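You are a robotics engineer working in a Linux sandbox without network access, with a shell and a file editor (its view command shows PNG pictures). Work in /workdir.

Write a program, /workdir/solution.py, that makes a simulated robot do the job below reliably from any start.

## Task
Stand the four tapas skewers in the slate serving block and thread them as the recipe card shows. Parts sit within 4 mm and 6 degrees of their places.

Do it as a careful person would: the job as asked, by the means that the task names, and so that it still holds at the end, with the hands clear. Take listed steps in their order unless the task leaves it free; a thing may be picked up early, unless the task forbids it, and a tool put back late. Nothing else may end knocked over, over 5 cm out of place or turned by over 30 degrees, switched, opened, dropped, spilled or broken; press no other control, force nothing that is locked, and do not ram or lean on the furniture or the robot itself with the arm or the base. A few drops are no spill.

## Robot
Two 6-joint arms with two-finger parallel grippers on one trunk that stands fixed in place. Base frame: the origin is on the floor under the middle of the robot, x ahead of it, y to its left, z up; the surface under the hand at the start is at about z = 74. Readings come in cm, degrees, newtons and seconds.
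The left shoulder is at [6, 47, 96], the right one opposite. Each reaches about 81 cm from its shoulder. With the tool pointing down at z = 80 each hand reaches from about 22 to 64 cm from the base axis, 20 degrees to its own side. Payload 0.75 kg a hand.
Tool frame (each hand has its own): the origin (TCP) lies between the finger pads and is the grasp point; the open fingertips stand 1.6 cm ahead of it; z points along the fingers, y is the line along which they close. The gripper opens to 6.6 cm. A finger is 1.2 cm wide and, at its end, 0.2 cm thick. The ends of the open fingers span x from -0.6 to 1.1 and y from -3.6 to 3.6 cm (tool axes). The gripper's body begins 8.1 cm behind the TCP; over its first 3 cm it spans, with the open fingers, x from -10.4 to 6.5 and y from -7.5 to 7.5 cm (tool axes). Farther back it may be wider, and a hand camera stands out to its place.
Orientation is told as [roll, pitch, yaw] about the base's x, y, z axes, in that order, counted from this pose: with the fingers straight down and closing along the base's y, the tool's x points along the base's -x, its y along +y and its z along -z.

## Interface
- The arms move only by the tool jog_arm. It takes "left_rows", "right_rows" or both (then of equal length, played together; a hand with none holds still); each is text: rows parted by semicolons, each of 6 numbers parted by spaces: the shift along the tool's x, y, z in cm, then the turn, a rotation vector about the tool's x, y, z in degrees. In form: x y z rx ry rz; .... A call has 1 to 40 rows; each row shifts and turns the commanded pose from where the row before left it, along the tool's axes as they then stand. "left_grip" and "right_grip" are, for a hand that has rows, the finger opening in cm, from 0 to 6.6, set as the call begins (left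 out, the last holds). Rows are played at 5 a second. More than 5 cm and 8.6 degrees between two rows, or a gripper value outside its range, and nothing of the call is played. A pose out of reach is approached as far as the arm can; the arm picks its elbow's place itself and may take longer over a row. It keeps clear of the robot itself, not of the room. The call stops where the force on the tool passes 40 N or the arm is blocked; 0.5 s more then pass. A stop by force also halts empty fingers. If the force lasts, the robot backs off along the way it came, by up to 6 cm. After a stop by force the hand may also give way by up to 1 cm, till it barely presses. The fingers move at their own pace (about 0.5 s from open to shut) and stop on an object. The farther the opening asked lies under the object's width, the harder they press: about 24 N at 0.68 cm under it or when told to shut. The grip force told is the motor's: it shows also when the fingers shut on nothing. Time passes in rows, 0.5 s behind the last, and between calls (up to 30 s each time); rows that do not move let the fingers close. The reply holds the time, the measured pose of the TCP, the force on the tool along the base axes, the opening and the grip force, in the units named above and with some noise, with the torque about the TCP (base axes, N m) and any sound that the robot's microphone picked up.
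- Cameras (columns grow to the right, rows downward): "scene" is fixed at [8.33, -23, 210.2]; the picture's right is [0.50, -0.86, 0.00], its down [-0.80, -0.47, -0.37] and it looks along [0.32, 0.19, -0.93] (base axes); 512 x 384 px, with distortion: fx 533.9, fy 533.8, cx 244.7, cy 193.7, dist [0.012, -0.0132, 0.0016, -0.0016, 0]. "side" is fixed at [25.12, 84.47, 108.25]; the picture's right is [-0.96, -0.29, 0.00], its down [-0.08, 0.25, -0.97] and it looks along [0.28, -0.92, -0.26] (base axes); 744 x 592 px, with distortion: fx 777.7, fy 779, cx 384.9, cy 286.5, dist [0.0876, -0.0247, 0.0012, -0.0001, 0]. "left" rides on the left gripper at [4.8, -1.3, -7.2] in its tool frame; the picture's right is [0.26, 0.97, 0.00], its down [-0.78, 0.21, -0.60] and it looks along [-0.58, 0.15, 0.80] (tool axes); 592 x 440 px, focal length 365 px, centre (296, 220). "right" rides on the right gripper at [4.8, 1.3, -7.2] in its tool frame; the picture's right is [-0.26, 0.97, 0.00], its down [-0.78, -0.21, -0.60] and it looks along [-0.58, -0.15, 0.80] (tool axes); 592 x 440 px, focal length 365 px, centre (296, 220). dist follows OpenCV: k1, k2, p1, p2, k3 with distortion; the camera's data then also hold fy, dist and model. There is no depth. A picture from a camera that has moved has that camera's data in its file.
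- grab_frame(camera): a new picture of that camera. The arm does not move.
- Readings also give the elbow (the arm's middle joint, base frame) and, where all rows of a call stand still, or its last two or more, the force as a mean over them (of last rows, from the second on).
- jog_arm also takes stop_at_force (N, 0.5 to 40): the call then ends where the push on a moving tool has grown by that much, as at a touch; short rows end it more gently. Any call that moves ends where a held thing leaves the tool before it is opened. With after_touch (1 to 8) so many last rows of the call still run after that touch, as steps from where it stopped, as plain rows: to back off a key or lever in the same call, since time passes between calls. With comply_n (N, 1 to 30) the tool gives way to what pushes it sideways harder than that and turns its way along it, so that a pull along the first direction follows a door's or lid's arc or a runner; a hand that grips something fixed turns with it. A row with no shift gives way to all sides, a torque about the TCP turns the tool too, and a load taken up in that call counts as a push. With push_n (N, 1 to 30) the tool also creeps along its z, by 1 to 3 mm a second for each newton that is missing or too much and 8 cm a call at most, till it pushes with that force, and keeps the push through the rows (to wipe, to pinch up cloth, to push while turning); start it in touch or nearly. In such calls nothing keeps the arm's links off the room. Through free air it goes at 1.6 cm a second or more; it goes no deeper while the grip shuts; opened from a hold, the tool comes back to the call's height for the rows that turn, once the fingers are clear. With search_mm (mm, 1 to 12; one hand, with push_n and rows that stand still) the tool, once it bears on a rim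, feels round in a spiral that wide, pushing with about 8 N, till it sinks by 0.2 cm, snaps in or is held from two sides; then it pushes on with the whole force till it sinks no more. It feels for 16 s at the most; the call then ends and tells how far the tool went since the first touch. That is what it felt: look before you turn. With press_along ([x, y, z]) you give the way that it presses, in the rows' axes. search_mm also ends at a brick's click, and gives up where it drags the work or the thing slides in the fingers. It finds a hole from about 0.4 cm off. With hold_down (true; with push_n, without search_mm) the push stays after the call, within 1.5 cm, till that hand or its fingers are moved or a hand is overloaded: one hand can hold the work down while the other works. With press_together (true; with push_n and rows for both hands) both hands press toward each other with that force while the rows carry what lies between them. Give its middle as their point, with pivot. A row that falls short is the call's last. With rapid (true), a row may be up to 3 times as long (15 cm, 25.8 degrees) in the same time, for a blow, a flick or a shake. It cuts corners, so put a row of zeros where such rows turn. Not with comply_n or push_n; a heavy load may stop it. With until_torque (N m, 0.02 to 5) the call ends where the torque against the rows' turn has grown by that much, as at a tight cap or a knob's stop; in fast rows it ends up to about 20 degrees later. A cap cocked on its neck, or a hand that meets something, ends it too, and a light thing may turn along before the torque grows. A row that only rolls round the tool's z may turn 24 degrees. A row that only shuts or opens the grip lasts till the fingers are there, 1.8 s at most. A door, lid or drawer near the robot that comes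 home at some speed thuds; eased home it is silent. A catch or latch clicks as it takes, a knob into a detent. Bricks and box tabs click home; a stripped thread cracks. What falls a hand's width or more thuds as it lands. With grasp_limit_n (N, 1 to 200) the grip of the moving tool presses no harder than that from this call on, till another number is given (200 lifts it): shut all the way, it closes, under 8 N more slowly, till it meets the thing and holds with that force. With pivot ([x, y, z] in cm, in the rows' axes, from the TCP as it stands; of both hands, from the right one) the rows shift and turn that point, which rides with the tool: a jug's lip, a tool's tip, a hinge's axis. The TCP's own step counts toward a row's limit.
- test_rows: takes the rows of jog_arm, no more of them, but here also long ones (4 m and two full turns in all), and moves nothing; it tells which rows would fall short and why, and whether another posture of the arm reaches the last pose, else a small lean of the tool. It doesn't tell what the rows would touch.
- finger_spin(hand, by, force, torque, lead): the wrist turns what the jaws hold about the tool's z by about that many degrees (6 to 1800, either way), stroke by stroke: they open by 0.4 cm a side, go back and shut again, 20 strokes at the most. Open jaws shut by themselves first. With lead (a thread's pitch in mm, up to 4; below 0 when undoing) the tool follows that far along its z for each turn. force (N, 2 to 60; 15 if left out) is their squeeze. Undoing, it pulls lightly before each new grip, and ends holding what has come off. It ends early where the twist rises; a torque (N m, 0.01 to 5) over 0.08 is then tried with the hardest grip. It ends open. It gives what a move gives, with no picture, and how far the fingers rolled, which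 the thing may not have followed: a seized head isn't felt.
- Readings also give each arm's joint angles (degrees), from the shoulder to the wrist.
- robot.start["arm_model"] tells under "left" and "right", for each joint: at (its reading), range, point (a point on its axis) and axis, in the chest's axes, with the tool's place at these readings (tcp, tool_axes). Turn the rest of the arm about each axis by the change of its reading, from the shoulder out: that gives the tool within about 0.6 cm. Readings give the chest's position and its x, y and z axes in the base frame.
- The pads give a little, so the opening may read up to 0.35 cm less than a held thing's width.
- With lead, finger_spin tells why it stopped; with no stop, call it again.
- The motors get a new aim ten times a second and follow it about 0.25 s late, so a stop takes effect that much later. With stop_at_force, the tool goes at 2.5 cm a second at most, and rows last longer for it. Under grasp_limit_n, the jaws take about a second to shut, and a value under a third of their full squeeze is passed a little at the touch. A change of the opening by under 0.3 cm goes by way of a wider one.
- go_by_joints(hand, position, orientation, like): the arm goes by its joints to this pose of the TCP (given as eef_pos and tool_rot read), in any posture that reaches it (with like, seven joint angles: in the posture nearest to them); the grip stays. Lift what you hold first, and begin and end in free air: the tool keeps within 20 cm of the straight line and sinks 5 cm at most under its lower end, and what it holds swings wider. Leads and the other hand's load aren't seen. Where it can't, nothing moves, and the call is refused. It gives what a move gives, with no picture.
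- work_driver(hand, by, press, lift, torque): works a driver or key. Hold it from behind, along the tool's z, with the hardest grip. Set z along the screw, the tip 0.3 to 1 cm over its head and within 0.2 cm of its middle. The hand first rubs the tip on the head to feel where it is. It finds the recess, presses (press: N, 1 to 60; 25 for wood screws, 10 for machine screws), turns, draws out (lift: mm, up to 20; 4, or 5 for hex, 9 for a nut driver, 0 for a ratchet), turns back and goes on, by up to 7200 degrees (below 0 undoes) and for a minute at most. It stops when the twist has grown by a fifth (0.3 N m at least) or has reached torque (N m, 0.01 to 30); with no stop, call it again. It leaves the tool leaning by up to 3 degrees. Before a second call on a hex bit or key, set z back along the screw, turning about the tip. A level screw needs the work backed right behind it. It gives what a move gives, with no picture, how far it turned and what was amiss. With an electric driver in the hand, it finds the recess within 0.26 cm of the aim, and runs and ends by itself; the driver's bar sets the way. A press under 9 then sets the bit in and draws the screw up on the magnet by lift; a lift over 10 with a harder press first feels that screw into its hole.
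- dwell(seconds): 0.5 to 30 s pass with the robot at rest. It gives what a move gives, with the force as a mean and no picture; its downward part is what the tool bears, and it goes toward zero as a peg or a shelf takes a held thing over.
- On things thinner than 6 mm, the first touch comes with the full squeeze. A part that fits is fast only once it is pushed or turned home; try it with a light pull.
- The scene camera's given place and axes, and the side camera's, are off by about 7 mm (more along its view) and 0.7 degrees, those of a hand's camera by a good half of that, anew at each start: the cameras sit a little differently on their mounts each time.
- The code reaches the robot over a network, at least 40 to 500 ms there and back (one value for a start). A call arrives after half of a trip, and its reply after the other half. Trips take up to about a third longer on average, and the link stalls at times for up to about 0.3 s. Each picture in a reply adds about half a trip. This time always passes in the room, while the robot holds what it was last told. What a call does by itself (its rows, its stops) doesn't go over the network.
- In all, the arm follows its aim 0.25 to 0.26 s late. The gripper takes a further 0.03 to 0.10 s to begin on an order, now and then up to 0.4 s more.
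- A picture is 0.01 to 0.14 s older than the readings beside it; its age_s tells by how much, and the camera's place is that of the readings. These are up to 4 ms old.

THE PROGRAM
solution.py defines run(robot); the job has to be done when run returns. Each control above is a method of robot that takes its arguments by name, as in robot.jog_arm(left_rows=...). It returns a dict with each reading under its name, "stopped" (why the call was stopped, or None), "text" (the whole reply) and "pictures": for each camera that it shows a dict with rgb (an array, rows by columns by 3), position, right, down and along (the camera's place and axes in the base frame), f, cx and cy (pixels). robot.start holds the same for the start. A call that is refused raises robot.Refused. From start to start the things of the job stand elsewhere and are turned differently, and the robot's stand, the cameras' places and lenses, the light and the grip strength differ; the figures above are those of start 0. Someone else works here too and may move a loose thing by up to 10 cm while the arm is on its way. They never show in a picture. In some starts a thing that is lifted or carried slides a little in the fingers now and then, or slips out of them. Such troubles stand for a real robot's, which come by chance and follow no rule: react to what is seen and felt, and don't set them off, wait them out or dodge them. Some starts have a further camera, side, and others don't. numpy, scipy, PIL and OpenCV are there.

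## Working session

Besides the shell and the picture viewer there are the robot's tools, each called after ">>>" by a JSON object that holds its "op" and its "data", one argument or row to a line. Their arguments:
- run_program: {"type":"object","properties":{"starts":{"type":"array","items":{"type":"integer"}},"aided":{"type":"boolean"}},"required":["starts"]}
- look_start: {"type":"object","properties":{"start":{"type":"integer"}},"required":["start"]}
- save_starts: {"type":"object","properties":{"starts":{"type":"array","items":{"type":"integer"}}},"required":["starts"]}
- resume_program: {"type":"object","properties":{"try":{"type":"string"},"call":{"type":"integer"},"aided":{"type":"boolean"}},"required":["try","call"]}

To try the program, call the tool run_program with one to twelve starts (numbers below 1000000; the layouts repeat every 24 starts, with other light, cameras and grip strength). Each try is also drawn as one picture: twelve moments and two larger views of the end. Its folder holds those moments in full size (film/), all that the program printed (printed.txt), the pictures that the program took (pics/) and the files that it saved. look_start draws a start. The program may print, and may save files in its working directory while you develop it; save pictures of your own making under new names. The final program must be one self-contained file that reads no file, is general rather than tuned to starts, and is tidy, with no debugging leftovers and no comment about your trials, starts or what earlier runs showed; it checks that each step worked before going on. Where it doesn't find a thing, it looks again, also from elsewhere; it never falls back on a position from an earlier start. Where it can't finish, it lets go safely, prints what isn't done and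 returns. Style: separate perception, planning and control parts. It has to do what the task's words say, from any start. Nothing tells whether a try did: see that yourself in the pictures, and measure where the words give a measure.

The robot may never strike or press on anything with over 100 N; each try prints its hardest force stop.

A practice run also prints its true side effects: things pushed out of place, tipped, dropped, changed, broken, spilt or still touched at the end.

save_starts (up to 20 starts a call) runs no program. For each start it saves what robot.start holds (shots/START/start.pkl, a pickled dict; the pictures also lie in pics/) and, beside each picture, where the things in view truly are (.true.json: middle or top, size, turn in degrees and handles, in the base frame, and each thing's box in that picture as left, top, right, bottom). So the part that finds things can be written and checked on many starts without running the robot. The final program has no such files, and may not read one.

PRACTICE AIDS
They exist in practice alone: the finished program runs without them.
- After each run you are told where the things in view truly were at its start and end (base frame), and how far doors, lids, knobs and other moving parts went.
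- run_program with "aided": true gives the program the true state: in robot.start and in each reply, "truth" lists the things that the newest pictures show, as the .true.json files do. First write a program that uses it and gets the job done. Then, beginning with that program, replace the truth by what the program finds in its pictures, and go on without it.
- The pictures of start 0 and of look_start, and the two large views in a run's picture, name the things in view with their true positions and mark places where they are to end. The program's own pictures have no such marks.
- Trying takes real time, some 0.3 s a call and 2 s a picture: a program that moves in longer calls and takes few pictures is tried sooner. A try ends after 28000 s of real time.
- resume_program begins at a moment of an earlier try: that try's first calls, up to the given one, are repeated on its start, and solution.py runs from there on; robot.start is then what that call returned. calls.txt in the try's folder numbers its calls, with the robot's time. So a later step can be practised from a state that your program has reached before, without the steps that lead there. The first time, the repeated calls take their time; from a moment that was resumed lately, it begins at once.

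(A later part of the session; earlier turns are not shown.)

```bash
cd /workdir; cat src/47_plan.py; cat src/39_table.py; cat src/36_close.py
```

```text
# =============================================================================
# Planning: which move comes next
# =============================================================================

DETOUR, HOPELESS = 6.0, 80.0
# How far above a hole or a skewer's tip the last, careful part of the way begins.
ENTRY = 1.5
CROOKED = {"skewer": np.radians(2.2), "manchego": np.radians(3.5)}


def hole_berth(table, hole, but=None):
    """The berth for what belongs in a hole next."""
    stack, wanted = table.stacks[hole], table.next_on(hole)
    room = Room(table.things(but=[but] + stack[1:]))
    if not stack:
        return Berth(wanted.pose, ANY_TURN, ENTRY - PEG_END - COLLAR_TOP, 0.0, room, hole)
    to_tip = TABLE + COLLAR_IN_BLOCK + SKEWER_TIP - place(wanted.pose)[2]
    return Berth(wanted.pose, QUARTER_TURNS if wanted.name == "manchego" else ANY_TURN,
                 to_tip + wanted.shape.half[2] + ENTRY, to_tip - 0.8, room, hole)


def free_spots(table, thing):
    """Spots on the table or on a board that have room around them, and how much."""
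    spots = GRID[::4, ::4].reshape(-1, 3)
    spots = spots[(spots[:, 0] > 25.0) & (spots[:, 0] < 62.0) & (np.abs(spots[:, 1]) < 46.0)]
    spots = spots + np.multiply.outer(support(spots, table.slabs), UP)
    others = table.things(but=[thing])
    spots = spots[~covered(spots, others, ("block", "rack", "card"), 4.0)
                  & (covered(spots, others, ("board",), 2.5) == covered(spots, others, ("board",), -2.0))]
    skin = np.concatenate([carry(other.pose, other.shape.skin) for other in others if other.name != "board"])
    space = KDTree(skin[:, :2]).query(spots[:, :2])[0]
    return spots[space > 3.5], space[space > 3.5]


def resting_berths(table, thing, spot):
    """Berths at a spot: upright if the thing can stand, and lying in various directions if it cannot or lies."""
    room, half = Room(table.things(but=[thing])), thing.shape.parts[0].corners.max(0)
    berths = [] if thing.name == "skewer" else [Berth(frame(spot + half[2] * UP), ANY_TURN, 3.0, 0.4, room, None)]
    if thing.name == "skewer" or tilt_of(thing.pose) > np.radians(65):
        for heading in np.radians(np.arange(0.0, 360.0, 45.0)):
            pose = frame(spot + half[0] * UP, about(2, heading) @ about(1, np.pi / 2))
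            beads = carry(pose, thing.shape.beads[:, :3])
            if room.tree.query(beads)[0].min() > 2.5 and np.all(support(beads, table.slabs) == spot[2]):
                berths.append(Berth(pose, QUARTER_TURNS if thing.name == "manchego" else ANY_TURN, 3.0, 0.4, room, None))
    return berths


def laying_down(calibration, table, load, tool):
    """A tool pose near another that has a load just above a free spot, however it sits in the hand; or None."""
    spots, space = free_spots(table, load)
    spots = spots[np.argsort(np.linalg.norm(spots - place(tool), axis=1) - 3.0 * np.minimum(space, 9.0))[:60:4]]
    headings, leans = np.meshgrid(ANY_TURN[::2], np.radians(np.arange(-50.0, 51.0, 10.0)))
    tools = frame(rotation=leaning(headings.ravel(), leans.ravel(), 0.0))
    lowest = carry(tools, np.concatenate([carry(load.pose, load.shape.corners), FINGER]))[..., 2].min(1)
    heights = np.tile((tools @ load.pose)[:, 2, 3] - lowest, len(spots))
    tools = shifted(tools, spots[:, None] + np.multiply.outer(0.5 - lowest, UP)).reshape(-1, 4, 4)
    cost = heights + strain(calibration, tools) + strain(calibration, shifted(tools, 3.0 * UP))
    best = np.argsort(cost)[:min(300, np.isfinite(cost).sum())]
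    if len(best):
        best = best[Room(table.things()).clearance(calibration.hand, tools[best], 4.0) > 1.0]
    return tools[best[0]] if len(best) else None


def righting(part, block):
    """The motion that sets a skewer upright in its hole, or a cube square with the block."""
    if part.name == "skewer":
        pivot, rotation = along_axis(part, PEG_MIDDLE), turn_between(part.pose[:3, 2], UP)
    else:
        pivot, rotation = place(part.pose), about(2, off_square(heading_of(block.pose[:3, 0]) - own_heading(part)))
    return frame(pivot, rotation) @ frame(-pivot)


def is_crooked(part, block):
    return part.name in CROOKED and np.linalg.norm(turn_vector(axes(righting(part, block)))) > CROOKED[part.name]


def handle_of(part):
    """What to take hold of to set a part right: a skewer's bare point, or else the part itself."""
    return Thing("point", part.pose @ frame((SKEWER_TIP - POINT_LENGTH) * UP)) if part.name == "skewer" else copy.copy(part)


def layer_of(thing):
    return next(number for number, names in enumerate(RECIPE) if thing.name in names)


def onward_cost(calibrations, table, thing, pose, holes):
    """What it will cost to take a thing, put down so, to one of some holes when its turn has come."""
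    later, staged = table.foreseen(layer_of(thing), but=thing), Thing(thing.name, pose)
    options = pick_options(calibrations, later.things() + [staged], staged)
    moves = [direct_move(calibrations, staged, options, hole_berth(later, hole)) for hole in holes]
    return np.mean([move.cost if move else HOPELESS for move in moves]) if moves else 0.0


def holes_for(table, thing):
    layer = layer_of(thing)
    return [hole for hole, stack in enumerate(table.stacks) if len(stack) <= layer and RECIPE[layer][hole] == thing.name]


def staging_move(calibrations, table, thing, options, holes):
    """The best move of a thing to a free spot from which it gets to some holes; None if there is none."""
    spots, space = free_spots(table, thing)
    stretch = {hand: np.linalg.norm((spots - SHOULDER[hand])[:, :2], axis=1) for hand in HANDS}
    pairs = itertools.product([hand for hand in options if options[hand]], HANDS) if len(spots) else ()
    awkward = {(giver, taker): sum(excess(np.abs(stretch[hand] - 45.0) - 7.0, 7.0) for hand in {giver, taker})
               + excess(9.0 - space, 3.0) + 2.0 * covered(spots, table.slabs, ("block",), 12.0) for giver, taker in pairs}
    best = None
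    for _ in range(5):
        for (giver, _), drawback in awkward.items():
            spot = spots[drawback.argmin()]
            drawback[np.linalg.norm(spots - spot, axis=1) < 7.0] += 100.0
            for berth in resting_berths(table, thing, spot):
                move = direct_move(calibrations, thing, {giver: options[giver]}, berth)
                if move and (best is None or move.cost + DETOUR < best.cost):
                    onward = onward_cost(calibrations, table, thing, move.way.pose, holes)
                    best = cheapest([best, move._replace(cost=move.cost + DETOUR + onward)])
        if best and best.cost < HOPELESS / 3:
            break
    return best


def rescuing_move(calibrations, table):
    """A move that puts aside a piece which the skewers would fence in."""
    for piece in table.loose:
        if piece.name in PIECES and near(piece, place(table.block.pose), 30.0):
            fenced = table.foreseen(layer_of(piece) + 1, but=piece).things() + [piece]
            later = cheapest(sum(pick_options(calibrations, fenced, piece).values(), []))
            if later is None or later.cost > 8.0:
                options = pick_options(calibrations, table.things(), piece)
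                now = cheapest(sum(options.values(), []))
                if now and (later is None or now.cost < later.cost - 4.0):
                    return staging_move(calibrations, table, piece, options, holes_for(table, piece))
    return None


def clearing_move(calibrations, table, thing):
    """A move that puts aside a piece which lies in the way of a thing."""
    for other in table.loose:
        if other.name in PIECES and other is not thing and near(other, place(thing.pose), 6.0):
            if any(pick_options(calibrations, table.things(but=[other]), thing).values()):
                return staging_move(calibrations, table, other, pick_options(calibrations, table.things(), other),
                                    holes_for(table, other))
    return None


def access_costs(calibrations, table, holes):
    """What it costs at the least to set a skewer into each of some holes, if it could be held at any slant."""
    leans, costs = np.radians(np.arange(-60.0, 61.0, 5.0)), []
    skewer = Thing("skewer", np.eye(4))
    grips = inverse(hold_tools(skewer, 0.0 * leans, leans, 0.0 * leans, PICK_STYLES[0].depth))
    for berth in (hole_berth(table, hole) for hole in holes):
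        way = cheapest(way for hand in HANDS if within_reach(hand, berth.pose)
                       for way in placings(calibrations[hand], skewer.name, grips, berth))
        costs.append(way.cost if way else HOPELESS)
    return np.array(costs)


def harmless_holes(calibrations, table):
    """The open holes that can be filled now without a skewer barring the way to another."""
    holes, bare, harms = table.open_holes(), table.foreseen(0), []
    if table.stacks[holes[0]]:
        return holes
    bare.loose = []
    before = access_costs(calibrations, bare, holes)
    for number, hole in enumerate(holes):
        bare.stacks[hole].append(bare.next_on(hole))
        after = access_costs(calibrations, bare, np.delete(holes, number))
        harms.append(np.max(after - np.delete(before, number), initial=0.0))
        bare.stacks[hole].pop()
    return [hole for hole, harm in zip(holes, harms) if harm < min(harms) + 3.0]


def shared_cost(moves, things, holes):
    """The least that it costs to share out things among holes."""
    return min(sum(min(moves[pair].cost, 20.0) if moves.get(pair) else 20.0 for pair in zip(order, holes))
               for order in itertools.permutations(things + [None] * (len(holes) - len(things)), len(holes)))


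def next_move(calibrations, table, holding=None):
    """The move to make next, or None; holding gives the pick that a hand has already made, by hand.

    The hole that is farthest from the hand that serves it comes first, since full holes bar the way.
    """
    wanted = {hole: table.next_on(hole).name for hole in table.open_holes()}
    rescue = rescuing_move(calibrations, table) if "skewer" in wanted.values() and not holding else None
    if rescue:
        return rescue
    options = {table.held: holding} if holding else {thing: pick_options(calibrations, table.things(), thing)
                                                     for thing in table.loose if thing.name in wanted.values()}
    moves = {(thing, hole): direct_move(calibrations, thing, options[thing], hole_berth(table, hole, thing))
             for thing in options for hole in wanted if wanted[hole] == thing.name}
    direct = {hole: min((move for (_, to), move in moves.items() if move and to == hole), default=None,
                        key=lambda move: move.cost + shared_cost(moves, [other for other in options if other is not move.thing],
                                                                 [other for other in wanted if other != hole]))
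              for hole in wanted}

    def remoteness(hole):
        hands = [direct[hole].hand] if direct[hole] else HANDS
        return min(np.linalg.norm(place(table.next_on(hole).pose) - SHOULDER[hand]) for hand in hands)

    holes = sorted(harmless_holes(calibrations, table), key=remoteness, reverse=True)
    for hole in holes:
        move = cheapest(moves.get((thing, hole)) for thing in options if thing.put_aside)
        if move and move.cost < 3 * DETOUR:
            return move
    for hole in holes:
        move = direct[hole]
        if move is None or move.cost > 2 * DETOUR:
            move = cheapest([move] + [staging_move(calibrations, table, thing, options[thing], [hole])
                                      for thing in options if thing.name == wanted[hole]])
        if move and move.cost < HOPELESS:
            return move
    if holding:
        return staging_move(calibrations, table, table.held, holding, holes_for(table, table.held))
    return cheapest(clearing_move(calibrations, table, thing) for thing in options)


# =============================================================================
# Perception: keeping track of everything on the table
# =============================================================================

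class Table:
    """What is known of the slabs, of the loose things and of the stack in each of the block's holes."""

    def __init__(self, slabs):
        self.slabs, self.unsure = slabs, set(slabs)
        self.block, self.rack, self.card = (next(slab for slab in slabs if slab.name == name)
                                            for name in ("block", "rack", "card"))
        self.loose, self.held = [], None
        self.stacks = [[] for _ in BLOCK_HOLES]

    def things(self, but=()):
        return [thing for thing in self.slabs + self.loose + sum(self.stacks, []) if thing not in but]

    def around(self, thing):
        """The bodies that may hide a thing."""
        reach = 12.0 + thing.shape.extent * (thing.name in SLABS)
        return bodies_of([other for other in self.things(but=[thing])
                          if near(other, place(thing.pose), other.shape.extent + reach)])

    def missing(self):
        """How many things of each kind are not accounted for."""
        known = self.things(but=self.unsure) + [self.held] * (self.held is not None)
        return (Counter(sum(RECIPE, ())) + Counter(slab.name for slab in self.slabs)
                - Counter(thing.name for thing in known))

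    def open_holes(self):
        """The holes that still lack the lowest unfinished layer."""
        layer = min(len(stack) for stack in self.stacks)
        return [hole for hole, stack in enumerate(self.stacks) if len(stack) == layer < len(RECIPE)]

    def next_on(self, hole):
        """The thing that belongs in a hole next, posed as it will sit there."""
        names = [layer[hole] for layer in RECIPE[:len(self.stacks[hole]) + 1]]
        halves = [COLLAR_TOP] + [SHAPES[name].half[2] for name in names[1:]]
        height = COLLAR_IN_BLOCK + sum(halves[:-1]) + sum(halves[1:])
        return Thing(names[-1], self.block.pose @ frame((BLOCK_HOLES[hole], 0.0, height)))

    def foreseen(self, layers, but=None):
        """The table as it will be with so many layers done and one thing out of the way."""
        later = copy.copy(self)
        done = sum(RECIPE[:layers], ())
        later.loose = [thing for thing in self.loose if thing.name not in done and thing is not but]
        later.stacks = [[thing for thing in stack if thing is not but] for stack in self.stacks]
        for hole, stack in enumerate(later.stacks):
            while len(stack) < layers:
                stack.append(later.next_on(hole))
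        return later

    def take(self, thing):
        for group in [self.loose] + self.stacks:
            if thing in group:
                group.remove(thing)
        self.held = thing

    def put(self, pose, hole):
        self.held.pose, self.held.put_aside = pose, hole is None
        (self.loose if hole is None else self.stacks[hole]).append(self.held)
        self.held = None

    def update(self, views):
        """Checks the known things that the views show, and searches the views for the missing ones."""
        for slab in self.slabs:
            self.locate(slab, views)
        self.loose = [thing for thing in self.loose if self.confirm(thing, views, self.follow) is not False]
        if self.block not in self.unsure:
            self.check_stacks(views)
        self.loose += find_skewers(views, self.things(), self.missing())
        self.loose += find_pieces(views, self.things(), self.missing())

    def locate(self, slab, views):
        """Fits a slab to the views where it was, or else wherever it has got to."""
        if share_in_sight(slab, views) < 0.5 and slab not in self.unsure:
            return
        others = [other for other in self.slabs if other is not slab and other not in self.unsure]
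        best = fit_slab(slab, views, bodies_of(others))
        if best.edges < SLAB_EDGES:
            guesses = [Thing(slab.name, pose) for pose in slab_guesses(views, slab.name, 4, bodies_of(others))]
            least = 0.3 if slab is self.card else 0.6
            fits = [fit_slab(guess, views, bodies_of(others)) for guess in guesses if share_in_sight(guess, views) > least
                    and not any(near(other, place(guess.pose), 5.0) for other in others)]
            best = max([best] + fits, key=lambda found: found.edges)
        if best.edges < SLAB_EDGES:
            self.unsure.add(slab)
            return
        self.unsure.discard(slab)
        pose = best.pose
        if pose[:3, 0] @ slab.pose[:3, 0] < 0.0:
            pose = pose @ frame(rotation=about(2, np.pi))
        for thing in sum(self.stacks, []) if slab is self.block else ():
            thing.pose = pose @ inverse(slab.pose) @ thing.pose
        slab.pose = pose

    def confirm(self, thing, views, check, least=LIKELY):
        """Whether a check finds a thing at its place; None if the views do not show that place well."""
        bodies = self.around(thing)
        views = [view for view in best_views(views, thing, bodies) if view.scale(place(thing.pose)) > 7.0
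                 and len(outline(thing.shape, thing.pose, view, bodies).points) > 15]
        if len(views) < 2:
            return None
        found = check(thing, views, bodies)
        if found.merit > least:
            thing.pose = found.thing.pose
        return bool(found.merit > least)

    def follow(self, thing, views, bodies):
        """The find of a loose thing at or near its believed place."""
        found = fit(thing, views, leeway(3.0, 5.0, 0.5, 0.2), 0.8, bodies)
        finds = [judge(thing.name, found, views, bodies, self.slabs)] if is_lying(thing) else []
        if thing.name in PIECES:
            finds.append(identify(thing.name, place(thing.pose), views, self.things(but=[thing]), known=True))
        elif not is_lying(thing):
            finds += [fit_seated(guess, views, bodies) for guess in (thing, Thing(thing.name, found.pose))]
        return max(finds, key=merit_of)

    def check_stacks(self, views):
        """Takes from each stack what is no longer on top of it, or adds what has plainly fallen into place."""
        for hole, stack in enumerate(self.stacks):
            while stack and self.confirm(stack[-1], views, fit_seated) is False:
                stack.pop()
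            while len(stack) < len(RECIPE):
                expected = self.next_on(hole)
                if not self.missing()[expected.name] or not self.confirm(expected, views, fit_seated, PLAIN):
                    break
                stack.append(expected)
            if len(stack) > 1:
                self.confirm(stack[0], views, fit_seated)


def first_impression(views, choice):
    """The table with its slabs where distant views suggest; the choice is among the likeliest places of the block."""
    block = Thing("block", slab_guesses(views, "block", choice + 1)[choice])
    return Table([block, find_card(views)] + [Thing(name, pose) for name, count in (("rack", 1), ("board", 2))
                                              for pose in slab_guesses(views, name, count)])


# =============================================================================
# Perception: things in the hand and right before it
# =============================================================================

def is_lying(thing):
    return tilt_of(thing.pose) > np.radians(15)


def own_heading(thing):
    """The heading that tells how a thing is turned; round things that stand have none to tell."""
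    if is_lying(thing):
        return heading_of(thing.pose[:3, 2])
    return heading_of(thing.pose[:3, 0]) if thing.name == "manchego" else 0.0


def off_square(angle):
    """An angle less the nearest multiple of a quarter turn."""
    return (angle + np.pi / 4) % (np.pi / 2) - np.pi / 4


def pressed_side(load):
    """The direction, in a load's own frame, along which the pads press it."""
    across = load.pose[1, :3]
    if load.name == "manchego" or abs(across[2]) > 0.8:
        return np.sign(across) * (np.abs(across) == np.abs(across).max())
    return unit(across * [1.0, 1.0, 0.0])


def pressed_width(load):
    return np.ptp(load.shape.parts[0].corners @ pressed_side(load))


def fit_held(load, view):
    """The find of a load, which is posed in the tool's frame and may have slid or turned between the pads."""
    centre = place(load.pose) * [1.0, 0.0, 1.0]
    squared = turn_between(axes(load.pose) @ pressed_side(load), [0.0, 1.0, 0.0]) @ axes(load.pose)
    swung = about(1, np.radians([8, -8, 18, -18, 32, -32, 50, -50, 70, -70, 90])) @ squared
    spread, best = np.array([*np.radians([3.0, 6.0, 3.0]), 0.25, 0.06, 0.25]), None
    for rotation, search in itertools.product([squared, axes(load.pose), *swung], (0.3, 1.0)):
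        guess = Thing(load.name, view.tool @ frame(centre, rotation))
        found = fit(guess, [view], spread, search, slack=0.0, pivot=view.tool @ frame(centre))
        best = found if best is None or found.edges > best.edges + 0.04 else best
        if best.edges > CERTAIN:
            break
    # One picture tells little of distance, so a load that has not moved across the line of sight keeps most of it.
    pose = inverse(view.tool) @ best.pose
    sight, shift = unit(centre - place(inverse(view.tool) @ view.pose)), place(pose) - centre
    if np.linalg.norm(np.cross(sight, shift)) < 0.2:
        pose = shifted(pose, -0.65 * (shift @ sight) * sight)
    return Find(best.edges, Thing(load.name, pose))


def along_axis(thing, height):
    """The point at a height on a thing's own axis."""
    return place(thing.pose) + height * thing.pose[:3, 2]


def fit_standing(skewer, views, bodies, slack=0.03):
    """The fit of a skewer that stands in a hole, upright or leaning as far as the hole lets it."""
    foot, best = frame(along_axis(skewer, PEG_MIDDLE)), None
    leans = np.radians(np.concatenate([np.zeros((1, 3)), ring(4.5, count=8), ring(8.0, count=12)]))
    for pose in [skewer.pose, *(foot @ frame(rotation=turn(leans)) @ frame(-PEG_MIDDLE * UP))]:
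        found = fit(Thing("skewer", pose), views, leeway(2.0, 0.0, 0.2, 0.12), 0.35, bodies, slack, foot, (0.12, 0.1, 0.07))
        best = found if best is None or found.edges > best.edges + 0.02 else best
        if best.edges > CERTAIN:
            break
    return best


def fit_seated(thing, views, bodies):
    """The find of a thing that should sit in a hole or on a skewer, a cube at whichever turn."""
    if thing.name == "skewer":
        best = fit_standing(thing, views, bodies)
    else:
        turns = np.radians(np.arange(0.0, 90.0, 15.0 if thing.name == "manchego" else 90.0))
        spread = leeway(2.5, 8.0 * (thing.name == "manchego"), 0.35, 0.12)
        best = max((fit(Thing(thing.name, thing.pose @ frame(rotation=about(2, angle))), views, spread, search, bodies)
                    for angle in turns for search in (0.3, 0.8)), key=lambda found: found.edges)
    return Find(best.edges * min(1.0, 0.5 + best.colour / 0.2), Thing(thing.name, best.pose))
```

```bash
cd /workdir; ls runs/ | tail -30; ls runs/032_start72001; cat runs/032_start72001/printed.txt | tail -30; grep -nE "===|!!!|update" runs/032_start72001/notes.txt | tail -40
```

```text
030_start60000
030_start60001
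030_start60002
030_start60015
030_start60026
030_start60039
031_start50809
031_start60015
031_start70008
031_start70009
031_start70010
031_start70011
031_start70012
031_start70013
031_start70014
031_start70015
031_start70016
031_start70023
032_start72000
032_start72001
032_start72002
032_start72005
032_start72008
032_start72009
032_start72010
032_start72012
032_start72015
032_start72016
032_start72025
032_start72039
calls.pkl
calls.txt
film.png
notes.txt
printed.txt
solution.py
state_0074.pkl
state_0102.pkl
state_0130.pkl
state_0163.pkl
state_0191.pkl
state_0203.pkl
state_0212.pkl
state_0246.pkl
state_0279.pkl
state_0298.pkl
state_0329.pkl
state_0365.pkl
state_0386.pkl
state_0418.pkl
state_0445.pkl
state_0479.pkl
state_0500.pkl
state_0535.pkl
state_0571.pkl
state_0603.pkl
state_0623.pkl
state_0655.pkl
state_0686.pkl
state_0730.pkl
state_0737.pkl
state_0743.pkl
state_0749.pkl
state_0755.pkl
Setback: the gherkin has moved.
Hole 1: done.
Hole 2: NOT DONE, the skewer is crooked.
Hole 3: done.
Hole 4: done.
10:74 update 33 views; missing {} stacks [0, 0, 0, 0] blk [58.77 -9.27 74.  ] ['chorizo [62.32 19.   75.49] t49 h-1']
11:74 === right skewer [ 53.91 -22.03  77.82] t0 h0 -> 0 cost 8.0 lean 45 drop 0.0 open 3.0
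24:102 === right skewer [ 58.12 -22.06  77.84] t0 h0 -> 1 cost 3.8 lean 30 drop 0.0 open 3.0
37:130 === right skewer [ 45.51 -21.97  77.85] t0 h0 -> 2 cost 3.1 lean 25 drop 0.0 open 3.0
50:163 === right skewer [ 49.71 -22.    77.85] t0 h0 -> 3 cost 3.1 lean 25 drop 0.0 open 3.0
63:191 === right chorizo [41.26  5.81 74.68] t1 h0 -> 0 cost 11.3 lean 45 drop 2.5 open 4.6
68:203 !!! Rethink
69:203 === right chorizo [41.37  5.76 74.75] t1 h0 -> [26.    0.   74.65] cost 20.5 lean 45 drop 0.0 open 2.9
72:212 === right chorizo [26.   -0.01 74.67] t1 h0 -> 0 cost 11.9 lean 45 drop 2.5 open 4.6
83:246 === left chorizo [62.32 19.   75.49] t49 h-1 -> 2 cost 13.3 lean 15 drop 0.0 open 4.6
94:279 === right gherkin [ 64.44 -42.45  74.9 ] t0 h0 -> 1 cost 6.5 lean 30 drop 1.4 open 4.0
96:286 !!! Setback the gherkin has moved
100:298 update 3 views; missing {} stacks [2, 1, 2, 1] blk [58.87 -9.44 74.  ] []
101:298 === right gherkin [ 71.08 -42.55  74.9 ] t0 h0 -> 1 cost 5.9 lean 30 drop 1.4 open 4.0
112:329 === right gherkin [ 39.3  -44.84  74.91] t0 h0 -> 3 cost 1.9 lean 0 drop 0.0 open 4.0
123:365 === left manchego [56.   18.36 76.22] t1 h64 -> [26.  0. 75.] cost 20.6 lean 10 drop 0.0 open 3.7
130:386 === right manchego [26.4   0.13 75.01] t0 h51 -> 0 cost 12.3 lean 50 drop 2.7 open 3.9
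142:418 === right manchego [67.18 -5.72 81.61] t1 h-62
154:445 update 4 views; missing {} stacks [3, 2, 2, 2] blk [58.77 -9.29 74.  ] []
155:445 === right onion [37.45 -5.04 74.95] t0 h0 -> 1 cost 3.4 lean 35 drop 0.0 open 3.8
166:479 === left manchego [59.34 12.62 75.02] t1 h22 -> [26.  0. 75.] cost 10.7 lean 20 drop 0.0 open 3.7
173:500 === right manchego [25.77  0.18 75.01] t1 h41 -> 2 cost 2.5 lean 20 drop 0.0 open 3.9
185:535 === right onion [ 50.39 -29.32  76.16] t1 h0 -> 3 cost 0.8 lean 5 drop 0.0 open 3.8
197:571 === left olive [44.15 33.08 75.21] t1 h0 -> 2 cost 11.1 lean 55 drop 0.0 open 3.6
208:603 === left olive [63.98 29.26 75.2 ] t0 h0 -> [26.   0.  75.2] cost 17.1 lean 15 drop 0.0 open 3.6
215:623 === right olive [26.04 -0.19 75.2 ] t0 h0 -> 0 cost 9.1 lean 45 drop 0.0 open 3.6
227:655 === right tomato [ 49.65 -38.53  76.4 ] t0 h0 -> 1 cost 3.4 lean 35 drop 0.0 open 4.4
239:686 === right tomato [ 37.61 -22.71  75.21] t1 h0 -> 3 cost 0.6 lean 5 drop 0.0 open 4.4
259:730 update 5 views; missing {} stacks [4, 4, 4, 4] blk [58.78 -9.29 74.  ] []
260:730 === right skewer [67.05 -5.68 78.39] t4 h0
263:737 === right skewer [61.61 -8.09 78.38] t1 h0
266:743 === right skewer [ 55.97 -10.55  78.43] t0 h0
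269:749 === right skewer [ 50.45 -12.81  78.46] t1 h0
272:755 === right manchego [67.16 -5.55 81.72] t1 h27
283:784 update 5 views; missing {} stacks [4, 4, 4, 4] blk [58.78 -9.3  74.  ] []
```

```bash
cd /workdir; ls tools view keep | head -150; cat tools/measure.py; sed -n 255,300p runs/032_start72001/notes.txt
```

```text
keep:
solution_clean_a.py
src_017
src_020
src_021
src_022
src_030
src_031
src_032

tools:
_a.py
_b.py
_e.py
_t.py
blockfit.py
both.sh
build.py
bulge.py
calrun.py
carve.py
check.py
colors.py
edit.py
errmodel.py
fingerfit.py
lib.py
measure.py
mont.py
moves.py
profile_fit.py
rectify.py
runlib.py
scenes.py
shapefit.py
sheet.py
showcalls.py
slabtruth.pkl
slabtruth.py
sysid.py
t_cal.py
t_cal2.py
t_creep.py
t_creep2.py
t_find.py
t_fit.py
t_ident.py
t_lag.py
t_mouth.py
t_moved.py
t_plan.py
t_scene.py
t_short.py
t_skewer.py
t_steps.py
t_stick.py
t_top.py
truth.py

view:
a.png
a0.txt
a1.txt
a70009.png
a70023.png
b.png
cal.png
moved0.pkl
moved1.pkl
rows0.pkl
rows1.pkl
sheet_023.png
sheet_031.png
stick.png
top0.pkl
top1.pkl
vox.npy
import sys, numpy as np
# start: block x y yaw ; then kind x y z [yaw for cubes]
H = dict(s=81.5, c=80.0, m=81.7, v=83.9, g=80.3, o=82.1, t=84.3)
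for line in open(sys.argv[1]):
    head, *parts = line.strip().split(';')
    st, bx, by, yaw = head.split(); u = np.array([np.cos(np.radians(float(yaw))), np.sin(np.radians(float(yaw)))])
    if u[1] > 0: u = -u
    holes = np.array([float(bx), float(by)]) + np.outer([-9, -3, 3, 9], u)
    worst = wy = 0; stacks = [[] for _ in range(4)]
    for p in parts:
        k, *v = p.split(); v = list(map(float, v)); d = np.linalg.norm(holes - v[:2], axis=1); h = d.argmin()
        worst = max(worst, np.hypot(d[h], v[2] - H[k])); stacks[h].append((v[2] if k != 's' else 0, k))
        if k == 'm': wy = max(wy, abs((v[3] - float(yaw) + 45) % 90 - 45))
    print(st, 'worst %.1f mm, cube %.0f deg' % (worst * 10, wy), [''.join(k for _, k in sorted(s)) for s in stacks])
730  seated 0.85 olive [-0.16  0.02 -0.  ] t1.2  4 
730  seated 0.86 skewer [-0.13 -0.02 -0.11] t0.4  2 
730  seated 0.82 tomato [-0.02 -0.02 -0.08] t0.4  4 
730  seated 0.81 skewer [-0.06  0.15 -0.04] t1.2  4 
730 update 5 views; missing {} stacks [4, 4, 4, 4] blk [58.78 -9.29 74.  ] []
730 === right skewer [67.05 -5.68 78.39] t4 h0
737  seated 0.91 skewer [-0.11 -0.09  0.07] t0.9  3 
737  righted False
737 === right skewer [61.61 -8.09 78.38] t1 h0
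743  seated 0.93 skewer [-0.07 -0.02  0.11] t0.6  3 
743  righted False
743 === right skewer [ 55.97 -10.55  78.43] t0 h0
749  seated 0.92 skewer [0.04 0.03 0.04] t0.4  3 
749  righted False
749 === right skewer [ 50.45 -12.81  78.46] t1 h0
755  seated 0.91 skewer [ 0.02 -0.01  0.01] t1.0  3 
755  righted False
755 === right manchego [67.16 -5.55 81.72] t1 h27
761  seated 0.87 manchego [ 0.02  0.02 -0.03] t1.4 yaw 3.9 3 
768  righted True
784  seated 0.86 olive [ 0.12  0.36 -0.03] t1.5  4 
784  seated 0.73 skewer [ 0.06 -0.06 -0.02] t2.2  4 
784  seated 0.80 tomato [ 0.14 -0.41  0.01] t1.0  3 
784  seated 0.74 skewer [ 0.04  0.05 -0.07] t4.4  4 
784  seated 0.88 olive [ 0.02  0.   -0.08] t0.5  4 
784  seated 0.83 skewer [ 0.04  0.04 -0.03] t0.3  2 
784  seated 0.85 tomato [-0.01  0.   -0.05] t0.8  4 
784  seated 0.87 skewer [ 0.05 -0.01 -0.07] t0.6  3 
784 update 5 views; missing {} stacks [4, 4, 4, 4] blk [58.78 -9.3  74.  ] []
789 END cpu 100 clock 1520
```

```bash
cd /workdir; cat dev/record.py dev/trace.py; cat src/45_grasps.py
```

```text
# ---- development only
import pickle, time
class Recorder:
    def __init__(s, robot):
        s.robot = robot; s.Refused = robot.Refused; s.start = robot.start; s.calls = []; s.notes = []; s.truth = robot.start.get('truth')
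        s.calls.append(('start', {}, s.clean(robot.start)))
    def clean(s, r):
        d = {k: v for k, v in r.items() if k != 'pictures'}
        d['pictures'] = {c: {a: b for a, b in p.items() if a != 'rgb'} for c, p in r.get('pictures', {}).items()}
        return d
    def __getattr__(s, name):
        def call(**kw):
            try: r = getattr(s.robot, name)(**kw)
            except s.Refused as e:
                s.calls.append((name, kw, str(e))); raise
            s.calls.append((name, kw, s.clean(r))); s.last = r
            if r.get('truth'): s.truth = r['truth']
            if len(s.calls) % 50 == 0: s.save()
            return r
        return call
    def note(s, *a):
        with open('notes.txt', 'a') as f: print(len(s.calls) - 1, *a, file=f)
    def save(s): pickle.dump(s.calls, open('calls.pkl', 'wb'))
np.set_printoptions(precision=2, suppress=True, linewidth=220)
SHORT={'slate serving block':'block','tapas skewer':'skewer','chorizo slice':'chorizo','manchego cube':'manchego','green olive':'olive','gherkin chunk':'gherkin','pearl onion':'onion','cherry tomato':'tomato'}
def truethings(T):
    out=[]
    for t in T:
        if t['name'] not in SHORT: continue
        n=SHORT[t['name']]; c=np.array(t['centre'],float)
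        if n=='block': c[2]-=1.7
        if n=='skewer': c[2]-=3.1
        th=Thing(n,frame(c,about(2,np.radians(t['yaw'])))); th.tilt=t['tilt']; out.append(th)
    return out


def _trace():
    g = globals(); R = []
    def note(*a): R[0].note(*a)
    def tru(name, at):
        c = [t for t in R[0].truth or [] if SHORT.get(t['name']) == name]
        if not c: return ''
        t = min(c, key=lambda t: np.linalg.norm(np.array(t['centre']) - at)); return 'TRUE %s y%.0f t%.0f' % (t['centre'], t['yaw'], t['tilt'])
    def wrap(owner, name, before=None, after=None):
        f = g[name] if owner is None else getattr(owner, name)
        def w(*a, **k):
            if before: before(*a, **k)
            r = f(*a, **k)
            if after: after(r, *a, **k)
            return r
        if owner is None: g[name] = w
        else: setattr(owner, name, w)
    def show(t): return '%s %s t%.0f h%.0f' % (t.name, place(t.pose), np.degrees(tilt_of(t.pose)), np.degrees(own_heading(t)))
    def state(W):
        n = len(R[0].calls) - 1
        pickle.dump(dict(errors={h: c.errors for h, c in W.calibrations.items()}, wood={h: c.wood for h, c in W.calibrations.items()},
             slabs=[(t.name, t.pose) for t in W.table.slabs], loose=[(t.name, t.pose) for t in W.table.loose], stacks=[[(t.name, t.pose) for t in s] for s in W.table.stacks],
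             loads={h: a.load and (a.load.name, a.load.pose) for h, a in W.arms.items()}), open('state_%04d.pkl' % n, 'wb'))
    WP = []  # hooks_first
    import os
    START = int(os.getcwd().split('start')[-1]) if 'start' in os.getcwd() else -1
    if 'hooks' in g: g['hooks'](START, wrap, note, WP)
    wrap(Workplace, '__init__', after=lambda r, s, *a: WP.append(s))
    wrap(None, 'calibrate', after=lambda r, *a: note('calibrated', r))
    wrap(None, 'next_move', before=lambda *a: state(WP[0]), after=lambda m, *a: note('=== NONE' if m is None else '=== %s %s -> %s cost %.1f lean %.0f drop %.1f open %.1f' % (m.hand, show(m.thing), m.berth.hole if m.berth.hole is not None else place(m.berth.pose), m.cost, np.degrees(tilt_of(m.pick.tool)), m.way.drop, m.pick.opening)))
    wrap(Table, 'update', after=lambda r, s, v: note('update', len(v), 'views; missing', dict(s.missing()), 'stacks', [len(x) for x in s.stacks], 'blk', place(s.block.pose), [show(t) for t in s.loose if is_lying(t)]))
    wrap(Table, 'follow', after=lambda r, s, t, v, b: note(' follow %.2f' % r.merit, show(r.thing), 'd', place(r.thing.pose) - place(t.pose), len(v)))
    wrap(None, 'fit_seated', after=lambda r, t, v, b: note(' seated %.2f' % r.merit, t.name, place(r.thing.pose) - place(t.pose), 't%.1f' % np.degrees(tilt_of(r.thing.pose)), 'yaw %.1f' % np.degrees(off_square(own_heading(r.thing) - heading_of(WP[0].table.block.pose[:3, 0]))) if t.name == 'manchego' else '', len(v), tru(t.name, place(t.pose))))
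    wrap(Handling, 'track', after=lambda r, s, v: note(' track', show(s.thing)))
    wrap(None, 'fit_held', after=lambda r, l, v: note(' held %.2f' % r.merit, place(r.thing.pose), 'moved %.2f %.1f' % (gap(l.pose, r.thing.pose)[0], np.degrees(gap(l.pose, r.thing.pose)[1])), 'axis', r.thing.pose[:3, 2], 'w %.2f' % v.opening))
    wrap(Handling, 'find_hole', after=lambda r, s, v: note(' hole', r - place(s.berth.pose) + UP, len(v)))
    wrap(None, 'fit_standing', after=lambda r, t, v, *a: len(a) > 1 and note(' tip %.2f' % r.edges, along_axis(Thing('skewer', r.pose), SKEWER_TIP) - along_axis(t, SKEWER_TIP), 't%.1f' % np.degrees(tilt_of(r.pose)), len(v), tru('skewer', place(t.pose))))
    CR = []
    AIM = []
    def crept(r, s, *a, **k):
        if not AIM: return
        end, m = AIM; Rr = about(2, heading_of(m - SHOULDER[s.hand]))
        CR.append('%.0f,%.0f/%.2f' % (*((s.locate(end, sinking(s.calibration, s.joints, end, m[2] - 0.05)) - m) @ Rr)[:2] * 100, s.locate(end)[2] - m[2]))
    wrap(Arm, 'creep', after=crept)
    def entering(s, m): CR.clear(); AIM[:] = [carry(inverse(s.pointing(m)), m[None])[0], m]
    wrap(Handling, 'enter', before=entering, after=lambda r, s, m: (AIM.clear(), note(' enter', r, *CR, R[0].last.get(s.arm.hand + '_force'), 'p%.0f r%.0f' % tuple(np.degrees(s.arm.joints[[4, 3]])))))
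    wrap(Handling, 'slide_home', after=lambda r, s, m, mid: note(' home', place(s.arm.tool) - place(s.pointing(mid - (s.berth.entry - ENTRY - s.way.drop) * UP)), R[0].last.get(s.arm.hand + '_force')))
    wrap(None, 'set_right', before=lambda w, p: (CR.clear(), state(w), note('=== right', show(p))), after=lambda r, w, p: note(' righted', r, *CR))
    wrap(None, 'lay_down', before=lambda w, a: note('=== lay down'))
    for E in (Setback, Rethink):
        def init(s, *a, E=E): Exception.__init__(s, *a); note('!!!', E.__name__, *a)
        E.__init__ = init
    g['TROUBLES'] = (Setback,)
    inner = g['run']
    def run(robot):
        R.append(Recorder(robot))
        try: inner(R[0])
        except Exception:
            import traceback; note(traceback.format_exc()); print(traceback.format_exc()[-500:])
        R[0].save(); note('END cpu %.0f clock %.0f' % (time.process_time(), R[0].last.get('clock', 0)))
    g['run'] = run
_trace()


# =============================================================================
# Planning: grasps, and moves of one thing from where it is to where it belongs
# =============================================================================

BACK_OFF, RELEASE = 7.0, 0.9
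PAD_MIDDLE, FINGERTIP = 0.3, 1.66
TIGHTEST = 0.05
ANY_TURN, QUARTER_TURNS = np.radians(np.arange(0.0, 360.0, 10.0)), np.radians(np.arange(0.0, 360.0, 90.0))

# A place for a thing: its pose there, the turns about its own axis that will do, how far above the pose
# the straight way in begins and the thing may be let go, what is around, and the block's hole if it is one.
Berth = namedtuple("Berth", "pose turns entry highest_release room hole")
# How to pick: how much wider than the thing the fingers open, how far past its middle they reach,
# the step between the poses that are tried and how far the hand banks, both in degrees.
Style = namedtuple("Style", "cost spare depth step banks")
PICK_STYLES = (Style(0.0, 1.6, 0.8, 5.0, (0.0,)),
               Style(2.0, 0.8, 0.4, 2.5, (-8.0, 0.0, 8.0)),
               Style(5.0, 0.6, 0.15, 1.25, (-15.0, -8.0, 0.0, 8.0, 15.0)))
Pick = namedtuple("Pick", "cost tool grip opening")
Placing = namedtuple("Placing", "cost pose drop")
Move = namedtuple("Move", "cost thing hand pick berth way")


def backed(tools, distance):
    return tools @ frame(np.multiply.outer(distance, -UP))


def crowding(gaps):
    return np.where(gaps > TIGHTEST, 2.0 * excess(1.3 - gaps, 1.0), np.inf)


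def hold_tools(thing, headings, leans, banks, deepest):
    """Tool poses that have a thing between the fingertips, which stay above its underside."""
    half = thing.shape.parts[0].corners.max(0)
    beneath = min(half[0], half[2]) - 0.25 - 0.5 * np.abs(np.sin(leans)) - (half[0] + 0.4) * np.abs(np.sin(banks))
    ahead = np.minimum(np.maximum(beneath / np.cos(leans), 0.35), deepest)
    grasp = np.stack([np.full(len(leans), PAD_MIDDLE), np.zeros(len(leans)), FINGERTIP - ahead], -1)
    tools = frame(place(thing.pose), leaning(headings, leans, banks)) @ frame(-grasp)
    return shifted(tools, np.multiply.outer(np.maximum(ahead * np.cos(leans) - beneath, 0.0), UP))


def picks_in_style(calibration, room, thing, style):
    """The best way to pick a thing up for each way that it can sit in the hand."""
    lying = is_lying(thing)
    square, askew = np.radians(np.arange(0.0, 360.0, 2 * style.step)), [0.0]
    if thing.name == "manchego" or lying:
        square = own_heading(thing) + QUARTER_TURNS
        askew = np.radians(np.arange(-30.0, 30.1, 1.5 * style.step))
    square, askew, leans, banks = (grid.ravel() for grid in np.meshgrid(
        square, askew, np.radians(np.arange(-55.0, 55.1, style.step)), np.radians(style.banks)))
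    tools = hold_tools(thing, square + askew, leans, banks, style.depth)
    grips = inverse(hold_tools(thing, square, leans, 0.0 * banks, style.depth)) @ thing.pose
    half = thing.shape.parts[0].corners.max(0)
    openings = style.spare + 2 * (half.max() if lying else half[0]) + 2.0 * np.abs(np.sin(askew))
    if thing.name == "manchego":
        openings += 2.0 * np.abs(np.sin(banks))
    cost = (style.cost + strain(calibration, tools) + (leans / 0.7) ** 2 + (askew / 0.2) ** 2 + (banks / 0.2) ** 2
            + 0.2 * strain(calibration, backed(tools, BACK_OFF)) + 0.2 * strain(calibration, shifted(tools, 2.0 * UP)))
    for failed in thing.failed_picks:
        cost += 3.0 * (np.sum(axes(tools) * axes(failed), (1, 2)) > 1.0 + 2.0 * np.cos(np.radians(25)))
    if thing.name == "skewer":
        cost[np.abs(grips[:, 1, 2]) > 0.3] = np.inf
    worst = np.zeros(len(cost))
    for distance in (0.0, 1.0, 2.5, 4.5, BACK_OFF):
        left = np.isfinite(cost + worst)
        if left.any():
            worst[left] = np.maximum(worst[left], crowding(room.clearance(
                calibration.hand, backed(tools[left], distance), openings[left])))
    cost, best = cost + worst, {}
    for index in np.argsort(cost)[:np.isfinite(cost).sum()]:
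        best.setdefault(tuple(np.round(grips[index, :3, 2] * 15.0) + 0.0), index)
    return [Pick(cost[index], tools[index], grips[index], openings[index]) for index in best.values()]


def picks(calibration, room, thing):
    """Ways to pick a thing up; the more cramped styles are tried where the others give no good way."""
    found = []
    for style in PICK_STYLES:
        if not any(pick.cost < style.cost + 3.0 for pick in found):
            found += picks_in_style(calibration, room, thing, style)
    return found


def following(tool, before, after):
    """A tool pose, planned for a thing as it seemed to lie before, for where it has been seen since."""
    swing = about(2, off_square(own_heading(after) - own_heading(before)))
    return frame(place(after.pose), swing) @ frame(-place(before.pose)) @ tool


def placings(calibration, name, grips, berth):
    """The best way to bring a thing into a berth, or None, for each way that it sits in the hand."""
    hand, poses = calibration.hand, berth.pose @ frame(rotation=about(2, berth.turns))
    if name != "skewer":
        poses = np.concatenate([poses, poses @ frame(rotation=about(0, np.pi))])
    owner, poses = np.repeat(np.arange(len(grips)), len(poses)), np.tile(poses, (len(grips), 1, 1))
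    tools = poses @ inverse(np.array(grips))[owner]
    sensible = (tools[:, 2, 2] < -np.cos(np.radians(68))) & (np.abs(tools[:, 2, 1]) < 0.35)
    owner, poses, tools = owner[sensible], poses[sensible], tools[sensible]
    width = 2 * SHAPES[name].parts[0].corners[:, 0].max()
    worst, cost, drops = np.zeros(len(tools)), np.full(len(tools), np.inf), np.zeros(len(tools))
    for height in np.append(np.linspace(berth.entry, 0.4, int(berth.entry / 1.2) + 2), 0.0):
        here = np.where(np.isfinite(worst), strain(calibration, shifted(tools, height * UP)), np.inf)
        left = np.isfinite(here)
        if left.any():
            here[left] += crowding(np.minimum(*(berth.room.clearance(hand, shifted(tools[left], height * UP), opening)
                                                for opening in (width, width + RELEASE))))
        worst = np.maximum(worst, here)
        if height <= berth.highest_release:
            better = worst + 1.2 * height + 1.5 * (height > 0.0) < cost
            cost[better], drops[better] = (worst + 1.2 * height + 1.5 * (height > 0.0))[better], height
    cost += (np.arccos(np.minimum(-tools[:, 2, 2], 1.0)) / 0.7) ** 2
    best = [None] * len(grips)
    for index in np.argsort(cost)[:np.isfinite(cost).sum()]:
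        best[owner[index]] = best[owner[index]] or Placing(cost[index], poses[index], drops[index])
    return best


def cost_of(option):
    return option.cost


def cheapest(options):
    return min((option for option in options if option is not None), key=cost_of, default=None)


def pick_options(calibrations, things, thing):
    """By hand, the ways to pick up one of some things."""
    room = Room(things)
    return {hand: picks(calibrations[hand], room, thing) for hand in HANDS if within_reach(hand, thing.pose)}


def within_reach(hand, pose):
    return np.linalg.norm((place(pose) - SHOULDER[hand])[:2]) < LONGEST_SPAN + HAND_LENGTH


def direct_move(calibrations, thing, options, berth):
    """The best move of a thing straight into a berth, by one of its picks; None if there is none."""
    moves = []
    for hand, choices in options.items():
        if choices and within_reach(hand, berth.pose):
            ways = placings(calibrations[hand], thing.name, [pick.grip for pick in choices], berth)
            moves += [Move(pick.cost + way.cost, thing, hand, pick, berth, way)
                      for pick, way in zip(choices, ways) if way]
    return cheapest(moves)
```

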